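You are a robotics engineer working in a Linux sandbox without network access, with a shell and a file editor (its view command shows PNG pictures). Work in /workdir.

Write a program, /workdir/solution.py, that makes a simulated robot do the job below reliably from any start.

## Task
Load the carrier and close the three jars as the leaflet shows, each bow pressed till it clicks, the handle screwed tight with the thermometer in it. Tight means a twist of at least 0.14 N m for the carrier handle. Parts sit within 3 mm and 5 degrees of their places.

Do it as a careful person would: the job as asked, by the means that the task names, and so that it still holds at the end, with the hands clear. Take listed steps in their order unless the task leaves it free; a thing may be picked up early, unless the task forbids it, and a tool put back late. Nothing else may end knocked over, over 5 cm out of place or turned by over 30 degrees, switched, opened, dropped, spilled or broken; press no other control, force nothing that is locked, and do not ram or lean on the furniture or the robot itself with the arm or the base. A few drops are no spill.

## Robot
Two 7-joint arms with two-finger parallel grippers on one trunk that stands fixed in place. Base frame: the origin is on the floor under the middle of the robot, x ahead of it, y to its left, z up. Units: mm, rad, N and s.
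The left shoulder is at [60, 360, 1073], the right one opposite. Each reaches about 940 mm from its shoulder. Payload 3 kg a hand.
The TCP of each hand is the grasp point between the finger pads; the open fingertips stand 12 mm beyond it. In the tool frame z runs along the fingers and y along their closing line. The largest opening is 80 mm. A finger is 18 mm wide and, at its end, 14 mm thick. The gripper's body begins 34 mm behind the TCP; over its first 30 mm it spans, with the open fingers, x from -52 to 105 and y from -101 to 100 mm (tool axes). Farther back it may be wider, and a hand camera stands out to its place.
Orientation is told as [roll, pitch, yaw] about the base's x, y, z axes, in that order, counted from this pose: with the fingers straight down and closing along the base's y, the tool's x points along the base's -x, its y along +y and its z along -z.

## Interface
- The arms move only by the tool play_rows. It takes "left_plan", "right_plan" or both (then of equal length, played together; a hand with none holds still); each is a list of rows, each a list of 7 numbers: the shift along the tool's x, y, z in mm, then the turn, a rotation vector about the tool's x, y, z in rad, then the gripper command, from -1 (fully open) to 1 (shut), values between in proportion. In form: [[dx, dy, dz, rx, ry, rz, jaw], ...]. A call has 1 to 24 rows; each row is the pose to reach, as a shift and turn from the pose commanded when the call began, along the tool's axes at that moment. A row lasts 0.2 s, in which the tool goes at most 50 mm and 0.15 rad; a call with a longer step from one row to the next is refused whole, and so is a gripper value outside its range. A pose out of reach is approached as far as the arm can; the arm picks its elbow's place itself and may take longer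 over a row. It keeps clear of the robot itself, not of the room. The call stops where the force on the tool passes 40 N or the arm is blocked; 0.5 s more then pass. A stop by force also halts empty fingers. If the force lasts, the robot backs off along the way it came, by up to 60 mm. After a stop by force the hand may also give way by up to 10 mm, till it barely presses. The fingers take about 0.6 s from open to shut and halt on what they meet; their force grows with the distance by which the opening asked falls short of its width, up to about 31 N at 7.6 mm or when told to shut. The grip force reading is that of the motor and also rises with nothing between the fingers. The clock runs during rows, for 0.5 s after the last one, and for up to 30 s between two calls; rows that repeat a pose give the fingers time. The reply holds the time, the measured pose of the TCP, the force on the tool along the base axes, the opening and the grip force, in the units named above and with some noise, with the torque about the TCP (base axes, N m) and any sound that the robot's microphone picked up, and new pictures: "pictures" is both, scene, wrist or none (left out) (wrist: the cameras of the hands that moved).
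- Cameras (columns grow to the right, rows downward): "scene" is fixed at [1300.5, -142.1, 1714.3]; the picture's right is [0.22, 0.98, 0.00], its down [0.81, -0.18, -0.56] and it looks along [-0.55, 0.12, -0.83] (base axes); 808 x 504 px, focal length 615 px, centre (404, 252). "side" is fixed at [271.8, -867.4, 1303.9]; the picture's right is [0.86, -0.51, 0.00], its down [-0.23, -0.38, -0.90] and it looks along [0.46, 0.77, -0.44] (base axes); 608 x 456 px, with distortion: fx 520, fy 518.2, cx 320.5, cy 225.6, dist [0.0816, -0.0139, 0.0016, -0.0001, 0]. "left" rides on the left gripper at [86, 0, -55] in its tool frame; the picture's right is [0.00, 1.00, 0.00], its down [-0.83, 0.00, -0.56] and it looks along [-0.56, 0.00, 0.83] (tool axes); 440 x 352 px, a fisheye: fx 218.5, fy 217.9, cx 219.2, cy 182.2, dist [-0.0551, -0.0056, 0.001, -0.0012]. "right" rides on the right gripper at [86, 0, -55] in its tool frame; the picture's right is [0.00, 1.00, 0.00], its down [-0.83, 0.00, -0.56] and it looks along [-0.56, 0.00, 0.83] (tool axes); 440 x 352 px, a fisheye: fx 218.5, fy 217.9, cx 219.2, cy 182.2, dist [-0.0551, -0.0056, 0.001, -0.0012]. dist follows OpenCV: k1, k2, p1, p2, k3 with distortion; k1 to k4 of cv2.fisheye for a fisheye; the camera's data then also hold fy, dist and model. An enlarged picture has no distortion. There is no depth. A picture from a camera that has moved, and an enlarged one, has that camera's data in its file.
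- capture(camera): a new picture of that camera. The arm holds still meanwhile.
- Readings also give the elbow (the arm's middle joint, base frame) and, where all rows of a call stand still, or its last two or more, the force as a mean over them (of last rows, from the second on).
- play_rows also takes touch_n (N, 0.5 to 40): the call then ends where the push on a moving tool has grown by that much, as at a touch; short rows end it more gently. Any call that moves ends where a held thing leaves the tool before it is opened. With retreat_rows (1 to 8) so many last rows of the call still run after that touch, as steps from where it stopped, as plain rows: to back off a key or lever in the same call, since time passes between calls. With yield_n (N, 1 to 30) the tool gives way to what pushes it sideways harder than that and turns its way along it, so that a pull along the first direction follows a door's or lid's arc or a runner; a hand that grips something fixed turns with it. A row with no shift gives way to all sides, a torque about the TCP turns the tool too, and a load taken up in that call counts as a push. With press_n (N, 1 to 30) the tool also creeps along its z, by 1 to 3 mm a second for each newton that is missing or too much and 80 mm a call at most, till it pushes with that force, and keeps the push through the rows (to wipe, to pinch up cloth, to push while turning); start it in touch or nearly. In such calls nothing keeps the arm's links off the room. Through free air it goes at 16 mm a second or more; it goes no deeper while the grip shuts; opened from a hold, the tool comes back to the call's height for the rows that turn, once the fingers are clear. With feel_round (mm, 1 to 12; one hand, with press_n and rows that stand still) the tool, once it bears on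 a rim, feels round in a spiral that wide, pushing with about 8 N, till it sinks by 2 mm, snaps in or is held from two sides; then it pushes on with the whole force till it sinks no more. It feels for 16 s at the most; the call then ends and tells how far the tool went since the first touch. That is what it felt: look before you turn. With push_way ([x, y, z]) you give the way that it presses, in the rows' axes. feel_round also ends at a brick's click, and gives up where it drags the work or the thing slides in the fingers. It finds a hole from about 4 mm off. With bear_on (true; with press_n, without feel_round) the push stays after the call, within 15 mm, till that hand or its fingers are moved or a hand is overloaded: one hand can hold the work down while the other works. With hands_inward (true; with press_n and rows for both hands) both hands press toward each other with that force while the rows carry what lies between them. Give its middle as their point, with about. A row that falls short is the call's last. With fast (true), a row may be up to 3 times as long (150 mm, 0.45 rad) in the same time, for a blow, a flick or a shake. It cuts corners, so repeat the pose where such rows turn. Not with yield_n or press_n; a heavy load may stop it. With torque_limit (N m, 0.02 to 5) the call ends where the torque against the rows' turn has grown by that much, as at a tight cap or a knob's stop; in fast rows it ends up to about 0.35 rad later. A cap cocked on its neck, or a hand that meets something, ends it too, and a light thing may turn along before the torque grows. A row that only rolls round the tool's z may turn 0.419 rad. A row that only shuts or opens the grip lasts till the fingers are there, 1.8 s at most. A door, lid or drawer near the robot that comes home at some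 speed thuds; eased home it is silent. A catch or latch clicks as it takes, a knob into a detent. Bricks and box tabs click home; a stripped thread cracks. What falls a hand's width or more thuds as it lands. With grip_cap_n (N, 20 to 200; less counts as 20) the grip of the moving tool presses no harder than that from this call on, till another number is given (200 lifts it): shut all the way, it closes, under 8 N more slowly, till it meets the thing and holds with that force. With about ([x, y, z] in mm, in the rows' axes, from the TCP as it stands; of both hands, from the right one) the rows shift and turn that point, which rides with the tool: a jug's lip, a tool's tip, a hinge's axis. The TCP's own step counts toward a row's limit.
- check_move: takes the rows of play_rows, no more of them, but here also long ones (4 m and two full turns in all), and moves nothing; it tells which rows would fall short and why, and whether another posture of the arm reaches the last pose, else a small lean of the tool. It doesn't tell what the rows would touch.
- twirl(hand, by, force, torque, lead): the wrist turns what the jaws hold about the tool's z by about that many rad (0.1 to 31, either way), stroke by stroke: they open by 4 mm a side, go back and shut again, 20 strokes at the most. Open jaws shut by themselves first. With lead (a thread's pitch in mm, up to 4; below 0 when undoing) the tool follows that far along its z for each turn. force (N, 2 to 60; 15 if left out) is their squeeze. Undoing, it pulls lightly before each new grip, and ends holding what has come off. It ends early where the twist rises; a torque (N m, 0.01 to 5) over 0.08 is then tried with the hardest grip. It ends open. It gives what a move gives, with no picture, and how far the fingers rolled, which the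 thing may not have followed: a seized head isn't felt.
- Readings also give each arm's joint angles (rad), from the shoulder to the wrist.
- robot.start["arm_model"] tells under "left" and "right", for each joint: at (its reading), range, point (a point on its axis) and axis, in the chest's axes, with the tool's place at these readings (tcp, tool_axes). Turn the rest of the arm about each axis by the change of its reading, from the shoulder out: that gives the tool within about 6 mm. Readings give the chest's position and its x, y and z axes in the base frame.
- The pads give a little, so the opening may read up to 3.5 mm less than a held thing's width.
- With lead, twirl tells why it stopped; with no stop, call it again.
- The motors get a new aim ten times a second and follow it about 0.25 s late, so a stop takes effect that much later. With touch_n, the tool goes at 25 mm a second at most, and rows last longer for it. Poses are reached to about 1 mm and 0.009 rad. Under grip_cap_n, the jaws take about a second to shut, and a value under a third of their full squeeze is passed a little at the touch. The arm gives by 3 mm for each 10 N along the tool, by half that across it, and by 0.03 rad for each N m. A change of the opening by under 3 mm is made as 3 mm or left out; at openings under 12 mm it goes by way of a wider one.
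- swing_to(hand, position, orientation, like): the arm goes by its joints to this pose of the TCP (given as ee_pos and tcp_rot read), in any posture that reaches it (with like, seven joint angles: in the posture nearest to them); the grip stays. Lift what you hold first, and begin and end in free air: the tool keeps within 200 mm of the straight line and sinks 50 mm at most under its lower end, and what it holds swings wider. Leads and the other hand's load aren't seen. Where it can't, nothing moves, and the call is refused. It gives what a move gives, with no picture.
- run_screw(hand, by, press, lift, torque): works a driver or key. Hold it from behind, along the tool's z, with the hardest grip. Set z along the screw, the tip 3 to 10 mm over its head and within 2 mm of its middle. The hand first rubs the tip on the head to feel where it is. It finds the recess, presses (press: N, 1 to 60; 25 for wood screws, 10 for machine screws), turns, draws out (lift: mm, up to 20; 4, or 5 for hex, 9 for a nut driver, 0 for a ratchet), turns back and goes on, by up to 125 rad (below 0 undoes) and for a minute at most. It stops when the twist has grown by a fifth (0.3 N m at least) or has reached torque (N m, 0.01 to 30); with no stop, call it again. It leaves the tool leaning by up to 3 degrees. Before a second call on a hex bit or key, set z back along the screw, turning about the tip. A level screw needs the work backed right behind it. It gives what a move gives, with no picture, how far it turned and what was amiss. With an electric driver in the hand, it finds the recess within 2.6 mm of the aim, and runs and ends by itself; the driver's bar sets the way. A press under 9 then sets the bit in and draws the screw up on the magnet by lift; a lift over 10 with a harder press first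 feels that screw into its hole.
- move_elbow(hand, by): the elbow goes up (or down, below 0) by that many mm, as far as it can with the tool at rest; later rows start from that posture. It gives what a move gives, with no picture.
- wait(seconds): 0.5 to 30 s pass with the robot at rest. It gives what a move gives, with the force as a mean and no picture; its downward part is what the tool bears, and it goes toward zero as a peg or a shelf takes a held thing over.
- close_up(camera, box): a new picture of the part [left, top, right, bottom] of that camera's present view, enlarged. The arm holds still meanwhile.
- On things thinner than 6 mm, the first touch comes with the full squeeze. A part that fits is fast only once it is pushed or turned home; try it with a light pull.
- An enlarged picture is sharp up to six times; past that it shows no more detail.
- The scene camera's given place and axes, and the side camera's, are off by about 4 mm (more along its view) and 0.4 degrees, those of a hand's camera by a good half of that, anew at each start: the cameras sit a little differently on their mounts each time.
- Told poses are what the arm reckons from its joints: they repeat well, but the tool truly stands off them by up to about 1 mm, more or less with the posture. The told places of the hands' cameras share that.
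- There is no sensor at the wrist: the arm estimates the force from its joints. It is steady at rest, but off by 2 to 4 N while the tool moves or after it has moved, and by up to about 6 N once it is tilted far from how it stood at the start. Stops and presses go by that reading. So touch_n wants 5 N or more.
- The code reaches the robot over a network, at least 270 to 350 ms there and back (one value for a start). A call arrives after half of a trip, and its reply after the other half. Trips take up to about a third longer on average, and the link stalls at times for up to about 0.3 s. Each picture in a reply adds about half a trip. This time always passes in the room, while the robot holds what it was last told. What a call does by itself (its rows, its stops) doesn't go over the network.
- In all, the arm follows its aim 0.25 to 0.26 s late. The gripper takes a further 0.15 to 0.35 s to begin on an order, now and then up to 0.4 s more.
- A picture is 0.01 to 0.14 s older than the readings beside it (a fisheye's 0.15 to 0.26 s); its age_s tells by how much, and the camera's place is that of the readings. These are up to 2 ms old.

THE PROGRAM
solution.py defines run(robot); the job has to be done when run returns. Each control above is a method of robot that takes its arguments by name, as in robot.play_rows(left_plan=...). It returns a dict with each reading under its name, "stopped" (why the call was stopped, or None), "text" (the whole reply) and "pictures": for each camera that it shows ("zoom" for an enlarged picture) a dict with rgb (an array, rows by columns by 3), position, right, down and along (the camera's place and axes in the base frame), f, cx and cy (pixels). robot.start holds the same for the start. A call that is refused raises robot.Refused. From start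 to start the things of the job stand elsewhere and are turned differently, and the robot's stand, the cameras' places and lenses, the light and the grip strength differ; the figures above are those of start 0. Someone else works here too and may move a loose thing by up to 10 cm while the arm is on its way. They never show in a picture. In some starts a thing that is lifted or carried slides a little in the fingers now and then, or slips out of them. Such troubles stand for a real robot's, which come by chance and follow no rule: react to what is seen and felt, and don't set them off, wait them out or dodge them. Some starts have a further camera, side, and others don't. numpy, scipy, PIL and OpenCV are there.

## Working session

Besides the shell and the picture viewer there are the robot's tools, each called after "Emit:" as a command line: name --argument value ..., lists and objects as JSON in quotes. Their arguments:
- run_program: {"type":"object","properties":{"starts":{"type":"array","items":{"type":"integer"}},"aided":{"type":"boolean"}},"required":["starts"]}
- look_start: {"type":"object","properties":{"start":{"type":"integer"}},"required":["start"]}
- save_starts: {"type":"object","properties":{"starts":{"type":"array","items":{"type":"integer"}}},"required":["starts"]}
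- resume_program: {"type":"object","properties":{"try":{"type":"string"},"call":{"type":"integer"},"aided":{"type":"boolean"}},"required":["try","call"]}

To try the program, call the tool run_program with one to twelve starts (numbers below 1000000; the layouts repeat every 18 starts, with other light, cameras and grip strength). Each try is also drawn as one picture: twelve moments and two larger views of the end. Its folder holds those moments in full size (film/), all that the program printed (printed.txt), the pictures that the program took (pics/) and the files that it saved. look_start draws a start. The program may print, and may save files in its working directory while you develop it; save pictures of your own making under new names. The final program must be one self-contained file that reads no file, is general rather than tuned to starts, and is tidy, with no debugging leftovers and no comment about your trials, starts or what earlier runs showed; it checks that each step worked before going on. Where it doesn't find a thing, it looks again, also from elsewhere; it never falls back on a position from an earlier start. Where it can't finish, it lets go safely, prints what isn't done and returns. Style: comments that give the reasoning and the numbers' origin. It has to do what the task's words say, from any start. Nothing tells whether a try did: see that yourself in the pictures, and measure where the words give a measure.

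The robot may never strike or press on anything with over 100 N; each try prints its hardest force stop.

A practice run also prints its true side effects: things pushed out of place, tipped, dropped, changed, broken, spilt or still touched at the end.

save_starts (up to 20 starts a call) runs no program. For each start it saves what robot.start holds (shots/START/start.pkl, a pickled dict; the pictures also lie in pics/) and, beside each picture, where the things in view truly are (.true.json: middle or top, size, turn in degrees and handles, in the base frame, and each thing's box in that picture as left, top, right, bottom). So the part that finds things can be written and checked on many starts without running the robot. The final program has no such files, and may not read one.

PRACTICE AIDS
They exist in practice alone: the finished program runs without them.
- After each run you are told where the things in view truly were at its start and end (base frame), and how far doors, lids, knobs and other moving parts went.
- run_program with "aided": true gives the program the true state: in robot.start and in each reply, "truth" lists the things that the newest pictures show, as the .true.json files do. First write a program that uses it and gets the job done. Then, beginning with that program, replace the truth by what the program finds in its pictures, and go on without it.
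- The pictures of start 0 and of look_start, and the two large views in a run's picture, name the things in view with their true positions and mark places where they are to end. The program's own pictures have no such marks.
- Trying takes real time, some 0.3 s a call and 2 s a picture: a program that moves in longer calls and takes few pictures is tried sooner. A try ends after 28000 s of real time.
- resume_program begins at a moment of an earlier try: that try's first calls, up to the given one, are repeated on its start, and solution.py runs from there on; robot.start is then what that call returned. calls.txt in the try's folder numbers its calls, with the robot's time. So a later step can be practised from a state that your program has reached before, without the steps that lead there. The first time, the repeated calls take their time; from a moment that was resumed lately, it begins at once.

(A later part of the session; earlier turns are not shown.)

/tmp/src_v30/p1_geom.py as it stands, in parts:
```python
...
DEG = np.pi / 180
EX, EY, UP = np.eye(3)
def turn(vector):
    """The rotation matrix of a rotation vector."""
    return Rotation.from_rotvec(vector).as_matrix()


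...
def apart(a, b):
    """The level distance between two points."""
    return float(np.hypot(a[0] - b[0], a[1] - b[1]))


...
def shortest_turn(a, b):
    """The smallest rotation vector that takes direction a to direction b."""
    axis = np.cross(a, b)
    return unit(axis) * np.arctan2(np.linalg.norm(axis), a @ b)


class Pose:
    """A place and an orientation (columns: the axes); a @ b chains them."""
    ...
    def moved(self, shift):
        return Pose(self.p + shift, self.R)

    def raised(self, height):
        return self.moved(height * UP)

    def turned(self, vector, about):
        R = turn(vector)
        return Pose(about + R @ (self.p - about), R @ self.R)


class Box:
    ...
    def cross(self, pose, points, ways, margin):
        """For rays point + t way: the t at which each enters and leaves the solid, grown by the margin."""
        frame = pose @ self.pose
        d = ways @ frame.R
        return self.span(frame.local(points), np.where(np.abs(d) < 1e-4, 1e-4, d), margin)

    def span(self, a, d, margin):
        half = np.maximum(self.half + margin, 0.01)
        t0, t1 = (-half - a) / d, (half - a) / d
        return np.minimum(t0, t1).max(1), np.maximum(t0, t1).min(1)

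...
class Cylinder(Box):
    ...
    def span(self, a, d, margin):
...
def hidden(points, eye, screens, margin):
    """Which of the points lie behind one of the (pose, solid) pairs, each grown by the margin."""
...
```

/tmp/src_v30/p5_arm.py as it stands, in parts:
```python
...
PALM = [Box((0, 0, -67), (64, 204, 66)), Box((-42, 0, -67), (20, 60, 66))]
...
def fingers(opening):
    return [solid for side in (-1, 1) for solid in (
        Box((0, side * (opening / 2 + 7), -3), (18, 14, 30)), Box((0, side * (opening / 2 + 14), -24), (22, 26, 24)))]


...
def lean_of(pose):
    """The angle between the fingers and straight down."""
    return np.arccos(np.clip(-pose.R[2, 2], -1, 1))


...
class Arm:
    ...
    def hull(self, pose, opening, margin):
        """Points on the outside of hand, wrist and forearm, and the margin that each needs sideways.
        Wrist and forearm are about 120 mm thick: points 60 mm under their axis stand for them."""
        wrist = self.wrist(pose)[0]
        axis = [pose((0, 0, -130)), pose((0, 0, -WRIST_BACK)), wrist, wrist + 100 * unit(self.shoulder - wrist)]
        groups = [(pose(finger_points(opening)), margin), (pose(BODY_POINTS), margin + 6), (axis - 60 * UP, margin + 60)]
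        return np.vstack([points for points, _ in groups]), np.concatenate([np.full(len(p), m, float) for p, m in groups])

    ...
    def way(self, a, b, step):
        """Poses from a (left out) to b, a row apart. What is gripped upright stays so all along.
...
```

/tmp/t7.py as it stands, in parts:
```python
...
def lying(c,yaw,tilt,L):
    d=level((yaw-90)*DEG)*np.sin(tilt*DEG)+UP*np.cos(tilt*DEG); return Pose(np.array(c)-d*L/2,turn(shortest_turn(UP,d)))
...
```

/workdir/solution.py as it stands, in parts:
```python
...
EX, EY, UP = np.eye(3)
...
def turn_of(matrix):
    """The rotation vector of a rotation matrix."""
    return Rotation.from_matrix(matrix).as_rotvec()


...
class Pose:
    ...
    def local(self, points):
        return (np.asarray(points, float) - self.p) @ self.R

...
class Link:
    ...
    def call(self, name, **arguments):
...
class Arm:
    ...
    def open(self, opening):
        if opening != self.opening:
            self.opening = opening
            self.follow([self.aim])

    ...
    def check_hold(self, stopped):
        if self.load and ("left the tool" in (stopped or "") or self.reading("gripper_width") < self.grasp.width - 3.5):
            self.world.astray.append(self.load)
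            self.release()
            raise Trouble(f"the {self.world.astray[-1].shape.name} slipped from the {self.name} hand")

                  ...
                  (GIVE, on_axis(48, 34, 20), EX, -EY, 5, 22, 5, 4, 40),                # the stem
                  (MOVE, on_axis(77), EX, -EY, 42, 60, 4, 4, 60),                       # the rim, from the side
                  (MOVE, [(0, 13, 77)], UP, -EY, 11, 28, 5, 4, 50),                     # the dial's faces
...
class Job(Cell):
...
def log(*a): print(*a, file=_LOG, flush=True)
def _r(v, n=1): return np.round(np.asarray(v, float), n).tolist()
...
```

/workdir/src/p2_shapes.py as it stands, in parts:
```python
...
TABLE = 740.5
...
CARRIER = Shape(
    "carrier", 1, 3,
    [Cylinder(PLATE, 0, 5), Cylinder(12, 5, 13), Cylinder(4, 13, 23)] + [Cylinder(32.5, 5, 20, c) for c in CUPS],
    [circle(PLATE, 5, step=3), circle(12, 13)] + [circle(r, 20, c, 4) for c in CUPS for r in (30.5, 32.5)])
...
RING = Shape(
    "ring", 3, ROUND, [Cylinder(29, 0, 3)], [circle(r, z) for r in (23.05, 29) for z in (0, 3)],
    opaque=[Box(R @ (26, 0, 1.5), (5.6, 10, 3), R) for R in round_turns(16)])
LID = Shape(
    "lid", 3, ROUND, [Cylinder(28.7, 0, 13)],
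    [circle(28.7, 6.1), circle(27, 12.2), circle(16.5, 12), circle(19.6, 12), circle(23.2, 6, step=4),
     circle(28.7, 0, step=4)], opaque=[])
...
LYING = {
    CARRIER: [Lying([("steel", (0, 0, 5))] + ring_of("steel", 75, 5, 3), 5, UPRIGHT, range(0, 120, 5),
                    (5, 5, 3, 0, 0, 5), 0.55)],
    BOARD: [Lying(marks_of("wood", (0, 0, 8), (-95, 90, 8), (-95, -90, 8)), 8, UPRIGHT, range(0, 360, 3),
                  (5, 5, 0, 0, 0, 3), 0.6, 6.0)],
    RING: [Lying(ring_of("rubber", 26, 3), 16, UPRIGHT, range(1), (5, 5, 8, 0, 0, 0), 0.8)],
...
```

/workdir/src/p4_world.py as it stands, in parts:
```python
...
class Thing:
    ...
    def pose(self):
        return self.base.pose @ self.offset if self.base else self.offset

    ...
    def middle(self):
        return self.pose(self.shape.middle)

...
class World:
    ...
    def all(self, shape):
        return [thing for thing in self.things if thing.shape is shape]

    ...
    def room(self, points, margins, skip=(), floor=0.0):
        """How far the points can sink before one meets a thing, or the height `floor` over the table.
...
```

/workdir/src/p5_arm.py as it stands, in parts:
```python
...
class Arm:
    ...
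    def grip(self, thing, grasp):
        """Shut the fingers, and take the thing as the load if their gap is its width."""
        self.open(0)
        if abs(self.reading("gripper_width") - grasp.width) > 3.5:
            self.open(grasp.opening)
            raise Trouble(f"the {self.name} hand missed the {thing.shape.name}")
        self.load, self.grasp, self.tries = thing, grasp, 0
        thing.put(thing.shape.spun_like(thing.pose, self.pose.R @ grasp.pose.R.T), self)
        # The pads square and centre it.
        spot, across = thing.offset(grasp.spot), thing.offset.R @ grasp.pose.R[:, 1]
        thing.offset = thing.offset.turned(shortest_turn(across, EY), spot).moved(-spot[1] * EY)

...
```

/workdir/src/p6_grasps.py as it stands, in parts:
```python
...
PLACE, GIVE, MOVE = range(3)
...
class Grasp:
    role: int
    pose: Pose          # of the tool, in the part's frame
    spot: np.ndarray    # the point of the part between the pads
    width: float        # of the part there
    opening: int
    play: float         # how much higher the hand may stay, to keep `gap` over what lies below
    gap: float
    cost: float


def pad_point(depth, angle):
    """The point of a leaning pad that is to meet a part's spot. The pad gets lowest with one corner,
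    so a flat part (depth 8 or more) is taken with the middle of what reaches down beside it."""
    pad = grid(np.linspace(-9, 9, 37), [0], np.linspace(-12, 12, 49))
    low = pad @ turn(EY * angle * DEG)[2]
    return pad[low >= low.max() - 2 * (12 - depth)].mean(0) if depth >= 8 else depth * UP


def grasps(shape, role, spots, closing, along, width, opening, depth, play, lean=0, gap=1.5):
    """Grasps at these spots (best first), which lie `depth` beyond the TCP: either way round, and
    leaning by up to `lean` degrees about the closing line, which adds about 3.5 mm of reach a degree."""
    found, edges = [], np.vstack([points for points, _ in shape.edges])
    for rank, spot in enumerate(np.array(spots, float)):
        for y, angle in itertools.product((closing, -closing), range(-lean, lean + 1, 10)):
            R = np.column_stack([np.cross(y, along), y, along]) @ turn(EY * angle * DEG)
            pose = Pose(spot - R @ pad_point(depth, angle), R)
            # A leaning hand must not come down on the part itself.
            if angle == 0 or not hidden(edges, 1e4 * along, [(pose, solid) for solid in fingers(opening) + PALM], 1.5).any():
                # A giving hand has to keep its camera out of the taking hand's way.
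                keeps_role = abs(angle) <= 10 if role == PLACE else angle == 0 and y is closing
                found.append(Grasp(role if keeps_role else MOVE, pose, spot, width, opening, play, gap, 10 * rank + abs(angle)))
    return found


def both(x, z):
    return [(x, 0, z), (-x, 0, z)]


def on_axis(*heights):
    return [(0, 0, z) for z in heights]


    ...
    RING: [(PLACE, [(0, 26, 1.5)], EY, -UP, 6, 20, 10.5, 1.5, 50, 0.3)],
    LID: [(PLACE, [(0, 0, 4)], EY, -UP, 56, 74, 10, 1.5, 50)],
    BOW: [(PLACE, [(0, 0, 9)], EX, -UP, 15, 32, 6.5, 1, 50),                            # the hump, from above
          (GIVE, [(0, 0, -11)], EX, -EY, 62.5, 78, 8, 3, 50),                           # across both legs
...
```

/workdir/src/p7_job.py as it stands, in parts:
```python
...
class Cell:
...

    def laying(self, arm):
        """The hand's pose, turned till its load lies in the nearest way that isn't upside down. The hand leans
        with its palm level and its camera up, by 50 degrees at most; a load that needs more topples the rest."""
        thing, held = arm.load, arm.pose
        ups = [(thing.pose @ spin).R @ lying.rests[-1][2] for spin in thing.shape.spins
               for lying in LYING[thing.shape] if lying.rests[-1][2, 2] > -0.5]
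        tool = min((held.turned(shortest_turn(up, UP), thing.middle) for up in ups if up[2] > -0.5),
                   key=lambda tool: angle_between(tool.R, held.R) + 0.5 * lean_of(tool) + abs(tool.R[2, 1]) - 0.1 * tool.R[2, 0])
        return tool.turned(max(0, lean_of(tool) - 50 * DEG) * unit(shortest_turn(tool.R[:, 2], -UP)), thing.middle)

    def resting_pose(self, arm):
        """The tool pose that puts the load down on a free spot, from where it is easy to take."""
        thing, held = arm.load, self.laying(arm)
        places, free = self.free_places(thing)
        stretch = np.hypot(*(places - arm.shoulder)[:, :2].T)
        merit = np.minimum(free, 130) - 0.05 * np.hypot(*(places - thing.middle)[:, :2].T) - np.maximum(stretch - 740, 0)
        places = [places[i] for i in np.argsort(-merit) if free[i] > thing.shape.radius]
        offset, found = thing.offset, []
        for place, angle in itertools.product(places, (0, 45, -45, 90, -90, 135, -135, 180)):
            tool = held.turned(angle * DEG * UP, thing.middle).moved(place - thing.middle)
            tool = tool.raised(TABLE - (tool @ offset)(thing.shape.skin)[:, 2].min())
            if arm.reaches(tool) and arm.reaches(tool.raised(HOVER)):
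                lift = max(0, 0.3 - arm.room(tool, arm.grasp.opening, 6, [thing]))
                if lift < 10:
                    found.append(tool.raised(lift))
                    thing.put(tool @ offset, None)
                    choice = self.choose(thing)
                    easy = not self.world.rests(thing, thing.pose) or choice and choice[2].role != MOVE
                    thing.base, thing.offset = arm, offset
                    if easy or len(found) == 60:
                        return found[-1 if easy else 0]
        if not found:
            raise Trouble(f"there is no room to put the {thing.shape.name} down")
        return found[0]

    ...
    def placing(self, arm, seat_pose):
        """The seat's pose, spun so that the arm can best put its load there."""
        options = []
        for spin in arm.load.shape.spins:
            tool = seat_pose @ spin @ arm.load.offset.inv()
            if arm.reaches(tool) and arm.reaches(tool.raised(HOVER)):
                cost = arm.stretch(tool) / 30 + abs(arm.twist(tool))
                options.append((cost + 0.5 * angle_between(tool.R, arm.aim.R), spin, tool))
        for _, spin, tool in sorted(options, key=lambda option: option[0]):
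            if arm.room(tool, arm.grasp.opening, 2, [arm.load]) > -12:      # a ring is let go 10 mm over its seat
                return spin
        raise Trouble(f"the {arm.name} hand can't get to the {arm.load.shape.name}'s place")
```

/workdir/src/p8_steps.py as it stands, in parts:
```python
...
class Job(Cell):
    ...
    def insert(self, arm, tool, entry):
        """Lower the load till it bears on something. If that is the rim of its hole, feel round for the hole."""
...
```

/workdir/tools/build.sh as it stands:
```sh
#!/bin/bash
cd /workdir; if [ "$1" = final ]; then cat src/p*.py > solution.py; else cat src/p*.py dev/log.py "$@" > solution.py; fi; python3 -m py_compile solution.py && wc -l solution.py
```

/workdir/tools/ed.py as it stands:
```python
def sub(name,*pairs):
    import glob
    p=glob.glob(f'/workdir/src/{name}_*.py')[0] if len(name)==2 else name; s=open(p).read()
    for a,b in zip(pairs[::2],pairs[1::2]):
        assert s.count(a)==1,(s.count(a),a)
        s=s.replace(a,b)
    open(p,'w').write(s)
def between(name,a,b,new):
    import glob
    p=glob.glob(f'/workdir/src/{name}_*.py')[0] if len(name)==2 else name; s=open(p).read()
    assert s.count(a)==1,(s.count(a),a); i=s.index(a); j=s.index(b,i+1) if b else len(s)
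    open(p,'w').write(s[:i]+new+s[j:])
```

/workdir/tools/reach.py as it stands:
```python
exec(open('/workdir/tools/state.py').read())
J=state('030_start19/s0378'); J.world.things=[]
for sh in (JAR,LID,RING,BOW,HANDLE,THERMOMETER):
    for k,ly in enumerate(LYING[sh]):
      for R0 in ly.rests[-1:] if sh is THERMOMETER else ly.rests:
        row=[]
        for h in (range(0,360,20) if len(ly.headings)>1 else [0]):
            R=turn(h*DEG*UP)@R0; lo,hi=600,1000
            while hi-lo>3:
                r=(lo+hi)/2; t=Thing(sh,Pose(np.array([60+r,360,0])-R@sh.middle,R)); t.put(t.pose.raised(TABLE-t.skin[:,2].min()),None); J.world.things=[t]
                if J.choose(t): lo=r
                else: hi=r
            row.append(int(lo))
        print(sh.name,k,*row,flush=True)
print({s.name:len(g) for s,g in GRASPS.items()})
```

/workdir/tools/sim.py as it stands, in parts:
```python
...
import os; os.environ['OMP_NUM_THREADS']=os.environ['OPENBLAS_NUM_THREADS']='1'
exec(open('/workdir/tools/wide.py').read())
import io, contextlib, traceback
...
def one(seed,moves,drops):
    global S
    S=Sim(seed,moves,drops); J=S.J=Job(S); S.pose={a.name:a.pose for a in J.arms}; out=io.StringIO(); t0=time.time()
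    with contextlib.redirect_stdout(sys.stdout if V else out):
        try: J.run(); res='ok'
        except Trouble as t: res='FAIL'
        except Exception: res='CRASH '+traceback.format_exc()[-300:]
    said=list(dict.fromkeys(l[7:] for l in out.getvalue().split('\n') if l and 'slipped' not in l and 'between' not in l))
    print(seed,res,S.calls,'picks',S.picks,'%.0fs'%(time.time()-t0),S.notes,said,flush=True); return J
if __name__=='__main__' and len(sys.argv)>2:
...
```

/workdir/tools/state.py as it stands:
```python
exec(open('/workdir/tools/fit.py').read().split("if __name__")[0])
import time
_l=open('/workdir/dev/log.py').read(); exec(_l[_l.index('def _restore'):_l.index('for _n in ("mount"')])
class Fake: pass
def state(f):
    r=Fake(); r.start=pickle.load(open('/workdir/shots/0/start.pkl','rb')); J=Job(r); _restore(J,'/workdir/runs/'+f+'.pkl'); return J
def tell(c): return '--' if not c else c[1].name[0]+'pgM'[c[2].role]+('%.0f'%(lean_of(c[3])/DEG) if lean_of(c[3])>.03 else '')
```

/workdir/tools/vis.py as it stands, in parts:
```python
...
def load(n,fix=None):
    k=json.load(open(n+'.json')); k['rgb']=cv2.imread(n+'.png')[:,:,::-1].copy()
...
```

```bash
cd /workdir && (C=1 timeout 570 python tools/sim.py 0 45 > /tmp/sa.txt 2>&1 &  timeout 570 python tools/sim.py 100 170 2 0 > /tmp/sb.txt 2>&1; wait); for f in sa sb; do echo $f $(grep -c " ok " /tmp/$f.txt) of $(wc -l < /tmp/$f.txt); grep -v "ok .*\[\]$" /tmp/$f.txt | cut -c1-260; grep "ok.*BAD" /tmp/$f.txt | cut -c1-200; done
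```

```text
sa 45 of 46
28 FAIL 126 picks 9 7s [] ['there is no way to take the lid']
7 ok 275 picks 17 7s ['BAD hand hits -2 at [674. -53. 802.]'] []
45 ok 281 picks 17 7s ['BAD hand hits -2 at [744.  -9. 802.]'] []
sb 64 of 71
100 FAIL 238 picks 17 7s ['move jar [549. 414. 778.]', 'move bow [867. 496. 746.]'] ['there is no way to take the bow']
113 FAIL 274 picks 18 23s ['move bow [806. 241. 746.]', 'move thermometer [834. -46. 753.]'] ['there is no way to take the thermometer']
115 FAIL 152 picks 12 7s ['move jar [733. 263. 778.]', 'move lid [962. 393. 747.]'] ['there is no way to take the lid']
130 FAIL 230 picks 16 6s ['move bow [979. 436. 746.]'] ['there is no way to take the bow']
151 FAIL 70 picks 5 5s ['move jar [922. 364. 778.]', 'move jar [988. 317. 778.]'] ['there is no way to take the jar']
161 FAIL 160 picks 12 7s ['move lid [958. 256. 747.]'] ['there is no way to take the lid']
162 FAIL 155 picks 11 10s [] ['there is no way to take the lid']
```

```bash
cd /workdir && python - <<'EOF'
import sys; sys.path.insert(0,'/workdir/tools')
from ed import *
sub('p7','''            if arm.room(tool, arm.grasp.opening, 2, [arm.load]) > -12:      # a ring is let go 10 mm over its seat
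''','''            if arm.room(tool, arm.grasp.opening, 2, [arm.load]) > -12 * (arm.load.shape is RING):   # see drop_ring
''')
sub('/workdir/tools/sim.py','''    print(seed,res,''','''    if res!='ok':
        sh=next(x.shape for x in J.seats if not x.thing); C=J.world.all(CARRIER)[0]
        said+=['%s r%.0f dc%.0f z%.0f up%.1f'%(t.shape.name,min(apart(t.middle,a.shoulder) for a in J.arms),apart(t.middle,C.middle),t.middle[2],t.pose.R[2,2]) for t in J.world.all(sh) if not t.base]
    print(seed,res,''')
EOF
tools/build.sh; (timeout 570 python tools/sim.py 200 260 0 3 > /tmp/sa.txt 2>&1 &  timeout 570 python tools/sim.py 300 360 0 3 > /tmp/sb.txt 2>&1; wait); cat /tmp/sa.txt /tmp/sb.txt > /tmp/sc.txt;  for f in sc; do echo $f $(grep -c " ok " /tmp/$f.txt) of $(wc -l < /tmp/$f.txt) drops $(grep -o "drop " /tmp/$f.txt | wc -l); grep -v "ok .*\[\]$" /tmp/$f.txt | sed "s/\[\('drop[^']*', \)*/[/" | cut -c1-220; grep "ok.*BAD" /tmp/$f.txt | cut -c1-200; done
```

```text
1801 solution.py
sc 84 of 98 drops 272
208 FAIL 277 picks 18 15s ['drop thermometer [ 722. -283.  788.] z-1.0'] ['there is no room to put the thermometer down']
211 FAIL 272 picks 18 15s ['drop thermometer [588. -68. 780.] z-1.0'] ['there is no room to put the thermometer down']
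212 FAIL 148 picks 11 9s ['drop jar [688. 198. 778.] z1.0'] ['there is no way to take the lid', 'lid r883 dc479 z747 up1.0']
216 FAIL 163 picks 12 189s ['drop lid [762.  27. 752.] z1.0'] ['there is no way to take the lid', 'lid r818 dc345 z747 up1.0', 'lid r776 dc74 z752 up1.0']
237 FAIL 221 picks 16 17s ['drop bow [642. 204. 760.] z-1.0'] ['there is no room to put the bow down', 'bow r876 dc359 z746 up0.0']
307 FAIL 297 picks 19 8s ['drop lid [824. 349. 747.] z1.0'] ['there is no way to take the thermometer', 'thermometer r874 dc416 z753 up0.3']
314 FAIL 62 picks 4 6s ['drop bow [623. 139. 746.] z0.0'] ['there is no room to put the bow down', 'jar r782 dc360 z778 up1.0', 'jar r816 dc289 z779 up1.0', 'jar r699 dc386 z779 up1.0']
323 FAIL 234 picks 17 7s ['drop bow [707. 234. 746.] z0.0'] ['there is no way to take the bow', 'bow r879 dc264 z746 up0.0']
330 FAIL 233 picks 16 6s ['drop bow [717. 182. 746.] z0.0'] ['there is no way to take the bow', 'bow r877 dc565 z747 up0.0']
333 FAIL 238 picks 17 6s ['drop bow [930. 338. 762.] z-0.9'] ['there is no way to take the bow', 'bow r870 dc413 z762 up-0.9']
334 FAIL 277 picks 18 10s ['drop bow [775. 372. 746.] z0.0'] ['there is no way to take the thermometer', 'thermometer r881 dc231 z753 up0.3']
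342 FAIL 274 picks 19 14s ['drop bow [711. 113. 746.] z0.0'] ['there is no way to take the handle', 'handle r873 dc447 z755 up0.0']
345 FAIL 177 picks 13 18s ['drop ring [ 826. -124.  759.] z1.0'] ['there is no way to take the lid', 'lid r874 dc221 z747 up1.0']
346 FAIL 258 picks 18 16s ['drop jar [898. 289. 778.] z1.0'] ['there is no way to take the bow', 'bow r855 dc176 z747 up0.0']
```

```bash
cd /workdir && cat > /tmp/e.py <<'EOF'
import sys; sys.path.insert(0,'/workdir/tools')
from ed import *
between('p7','    def laying(','    def resting_pose(','''    def laying(self, arm):
        """The hand's pose with the load on the table, in the nearest way of lying that isn't upside down.
        Where the hand can't lean that far, the load topples the rest of the way."""
        thing, held, options = arm.load, arm.pose, []
        rests = [lying.rests[-1] for lying in LYING[thing.shape] if lying.rests[-1][2, 2] > -0.5]
        for spin, rest in itertools.product(thing.shape.spins, rests):
            tilt = shortest_turn((thing.pose @ spin).R @ rest[2], UP)
            for share in np.linspace(1, 0, 16):
                tool = held.turned(share * tilt, thing.middle)
                tool = tool.raised(TABLE - (tool @ thing.offset)(thing.shape.skin)[:, 2].min())
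                if share == 0 or lean_of(tool) < 55 * DEG and arm.hull(tool, arm.span(), 0)[0][:, 2].min() > TABLE - 2:
                    options.append(((1.5 - share) * np.linalg.norm(tilt), tool))
                    break
        return min(options, key=lambda option: option[0])[1]

''')
sub('p7','''            tool = held.turned(angle * DEG * UP, thing.middle).moved(place - thing.middle)
            tool = tool.raised(TABLE - (tool @ offset)(thing.shape.skin)[:, 2].min())
''','''            tool = held.turned(angle * DEG * UP, middle).moved((place - middle) * (1, 1, 0))
''','''        offset, found = thing.offset, []
''','''        offset, middle, found = thing.offset, (held @ thing.offset)(thing.shape.middle), []
''')
between('p6','def grasps(','def both(','''def grasps(shape, role, spots, closing, along, width, opening, depth, play, lean=0, gap=1.5):
    """Grasps at these spots (best first), which lie `depth` beyond the TCP: either way round, and
    leaning by up to `lean` degrees about the closing line, which adds about 3.5 mm of reach a degree.
    A far, thin part may also be met 22 degrees askew, as it turns into line when the fingers shut."""
    found, edges = [], np.vstack([points for points, _ in shape.edges])
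    stances = [(angle, skew) for angle in range(-lean, lean + 1, 10) for skew in (0, -22, 22)
               if skew == 0 or abs(angle) >= 40 and width < 30]
    for (rank, spot), y, (angle, skew) in itertools.product(enumerate(np.array(spots, float)), (closing, -closing), stances):
        R = turn(along * skew * DEG) @ np.column_stack([np.cross(y, along), y, along]) @ turn(EY * angle * DEG)
        pose, wide = Pose(spot - R @ pad_point(depth, angle), R), opening + (12 if skew else 0)
        # A leaning hand must not come down on the part itself.
        if angle == 0 or not hidden(edges, 1e4 * along, [(pose, solid) for solid in fingers(wide) + PALM], 1.5).any():
            # A giving hand has to keep its camera out of the taking hand's way.
            keeps_role = abs(angle) <= 10 if role == PLACE else angle == 0 and y is closing
            cost = 10 * rank + abs(angle) + 3 * abs(skew)
            found.append(Grasp(role if keeps_role else MOVE, pose, spot, y, width, wide, play, gap, cost))
    return found


''')
sub('p6','''    width: float        # of the part there
''','''    across: np.ndarray  # the line along which they come to hold it
    width: float        # of the part there
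''','''    LID: [(PLACE, [(0, 0, 4)], EY, -UP, 56, 74, 10, 1.5, 50)],
''','''    LID: [(PLACE, on_axis(4), EY, -UP, 56, 74, 10, 1.5, 50),
          (MOVE, [(13, 0, 4)], EY, -UP, 54, 74, 10, 1.5, 50)],                          # short of its middle
''')
sub('p5','''        spot, across = thing.offset(grasp.spot), thing.offset.R @ grasp.pose.R[:, 1]
''','''        spot, across = thing.offset(grasp.spot), thing.offset.R @ grasp.across
''')
EOF
python /tmp/e.py && tools/build.sh && python tools/reach.py && for s in 208 211 237 314 345 346; do python tools/sim.py $s $s 0 3 | cut -c1-250; done
```

```text
1810 solution.py
jar 0 900
jar 1 840 857 885 892 900 900 900 885 857 840 857 887 887 904 904 903 887 857
lid 0 893
ring 0 895
bow 0 915 915 907 909 898 900 909 906 915 915 910 900 875 876 876 881 871 910
bow 1 912 910 906 887 896 896 885 871 910 912 910 906 887 896 896 885 871 910
bow 2 921 920 914 903 901 903 912 914 920 921 920 914 903 901 903 912 914 920
bow 2 881 884 881 898 901 900 892 882 896 918 915 895 892 898 906 906 887 884
handle 0 906 884 867 896 942 942 934 910 876 906 920 929 931 918 937 923 917 914
handle 1 915
thermometer 0 901 890 875 865 875 892 884 870 884 901 912 914 898 901 921 915 892 906
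thermometer 1 903
{'carrier': 14, 'jar': 35, 'ring': 38, 'lid': 44, 'bow': 460, 'handle': 168, 'thermometer': 124}
208 ok 307 picks 19 8s ['drop lid [811. 387. 747.] z1.0', 'drop thermometer [ 722. -283.  788.] z-1.0'] []
211 ok 302 picks 19 9s ['drop ring [ 744. -129.  759.] z1.0', 'drop thermometer [ 565. -183.  753.] z0.3', 'drop thermometer [588. -68. 780.] z-1.0'] []
237 ok 337 picks 22 15s ['drop bow [642. 204. 760.] z-1.0', 'drop bow [697. 223. 760.] z1.0', 'drop bow [822. 214. 746.] z0.0'] []
314 FAIL 153 picks 11 212s ['drop bow [621. -23. 760.] z-1.0', 'drop bow [623. 139. 746.] z0.0', 'drop ring [788.  61. 742.] z1.0'] ['there is no way to take the ring', 'ring r786 dc122 z742 up1.0']
345 ok 334 picks 21 8s ['drop jar [649. 258. 769.] z0.0', 'drop ring [ 843. -132.  759.] z1.0', 'drop ring [ 826. -124.  759.] z1.0'] []
346 FAIL 258 picks 18 20s ['drop lid [721. 308. 747.] z1.0', 'drop jar [707. 255. 778.] z1.0', 'drop jar [898. 289. 778.] z1.0'] ['there is no way to take the bow', 'bow r855 dc176 z747 up0.0']
```

```bash
cd /workdir && python - <<'EOF'
import sys; sys.path.insert(0,'/workdir/tools')
from ed import *
sub('p6','''                  (MOVE, on_axis(77), EX, -EY, 42''','''                  (MOVE, on_axis(22, 12), EX, -EY, 5, 22, 9, 3, 50),                    # the stem, just over the table
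                  (MOVE, on_axis(77), EX, -EY, 42''')
EOF
cat > dev/drop.py <<'EOF'

# ======== development only: let go of parts in mid-carry, to practise the recovery
_RNG = np.random.default_rng(int(_time.time() * 1000) % 2 ** 31)
CHANCE = dict(jar=0.35, ring=0.35, lid=0.3, bow=0.4, handle=0.5, thermometer=0.5, carrier=0)
_PLAN = {}
_grip0 = Arm.grip
def _grip(self, thing, grasp):
    _grip0(self, thing, grasp)
    _PLAN.pop(self.name, None)
    if _RNG.random() < CHANCE[thing.shape.name] * (0.4 if thing.middle[2] > 830 else 1):
        _PLAN[self.name] = int(_RNG.choice([1, 2, 2, 3, 3, 4, 5, 7]))
Arm.grip = _grip
_follow0 = Arm.follow
def _follow(self, poses, **stops):
    k = _PLAN.get(self.name)
    if k is not None and self.load and not stops and len(poses) > 2 and not any(a.load is self.load for a in _JOB[0].arms if a is not self):
        del _PLAN[self.name]
        k = min(k, len(poses) - 2); poses = poses[:k + 4]; o = min(80, self.grasp.width + 6)
        rows = [[*self.aim.local(p.p).tolist(), *turn_of(self.aim.R.T @ p.R).tolist(), 1 if i < k else 1 - o / 40] for i, p in enumerate(poses)]
        log(f"DROP {self.load.shape.name} from {_r(self.load.middle, 0)} row {k}")
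        self.link.call("play_rows", **{f"{self.name}_plan": rows}); self.aim = self.pose; self.opening = round(o)
        self.check_hold("left the tool")
    return _follow0(self, poses, **stops)
Arm.follow = _follow
_JOB = [None]; _init0 = Job.__init__
def _init(self, robot): _init0(self, robot); _JOB[0] = self
Job.__init__ = _init
EOF
tools/build.sh dev/drop.py; python -c "import ast;ast.parse(open('/workdir/solution.py').read())"; python tools/sim.py 400 402 1 1 | cut -c1-200
```

```text
1838 solution.py
400 ok 333 picks 22 8s ['move jar [761. 281. 778.]', 'drop lid [750. 388. 747.] z1.0'] []
401 FAIL 134 picks 10 253s ['move ring [ 757. -227.  750.]', 'drop ring [764.  14. 747.] z1.0'] ['there is no way to take the ring', 'ring r785 dc84 z747 up1.0']
402 ok 326 picks 21 10s ['drop lid [708. 130. 747.] z1.0', 'move bow [713. 551. 746.]'] []
```

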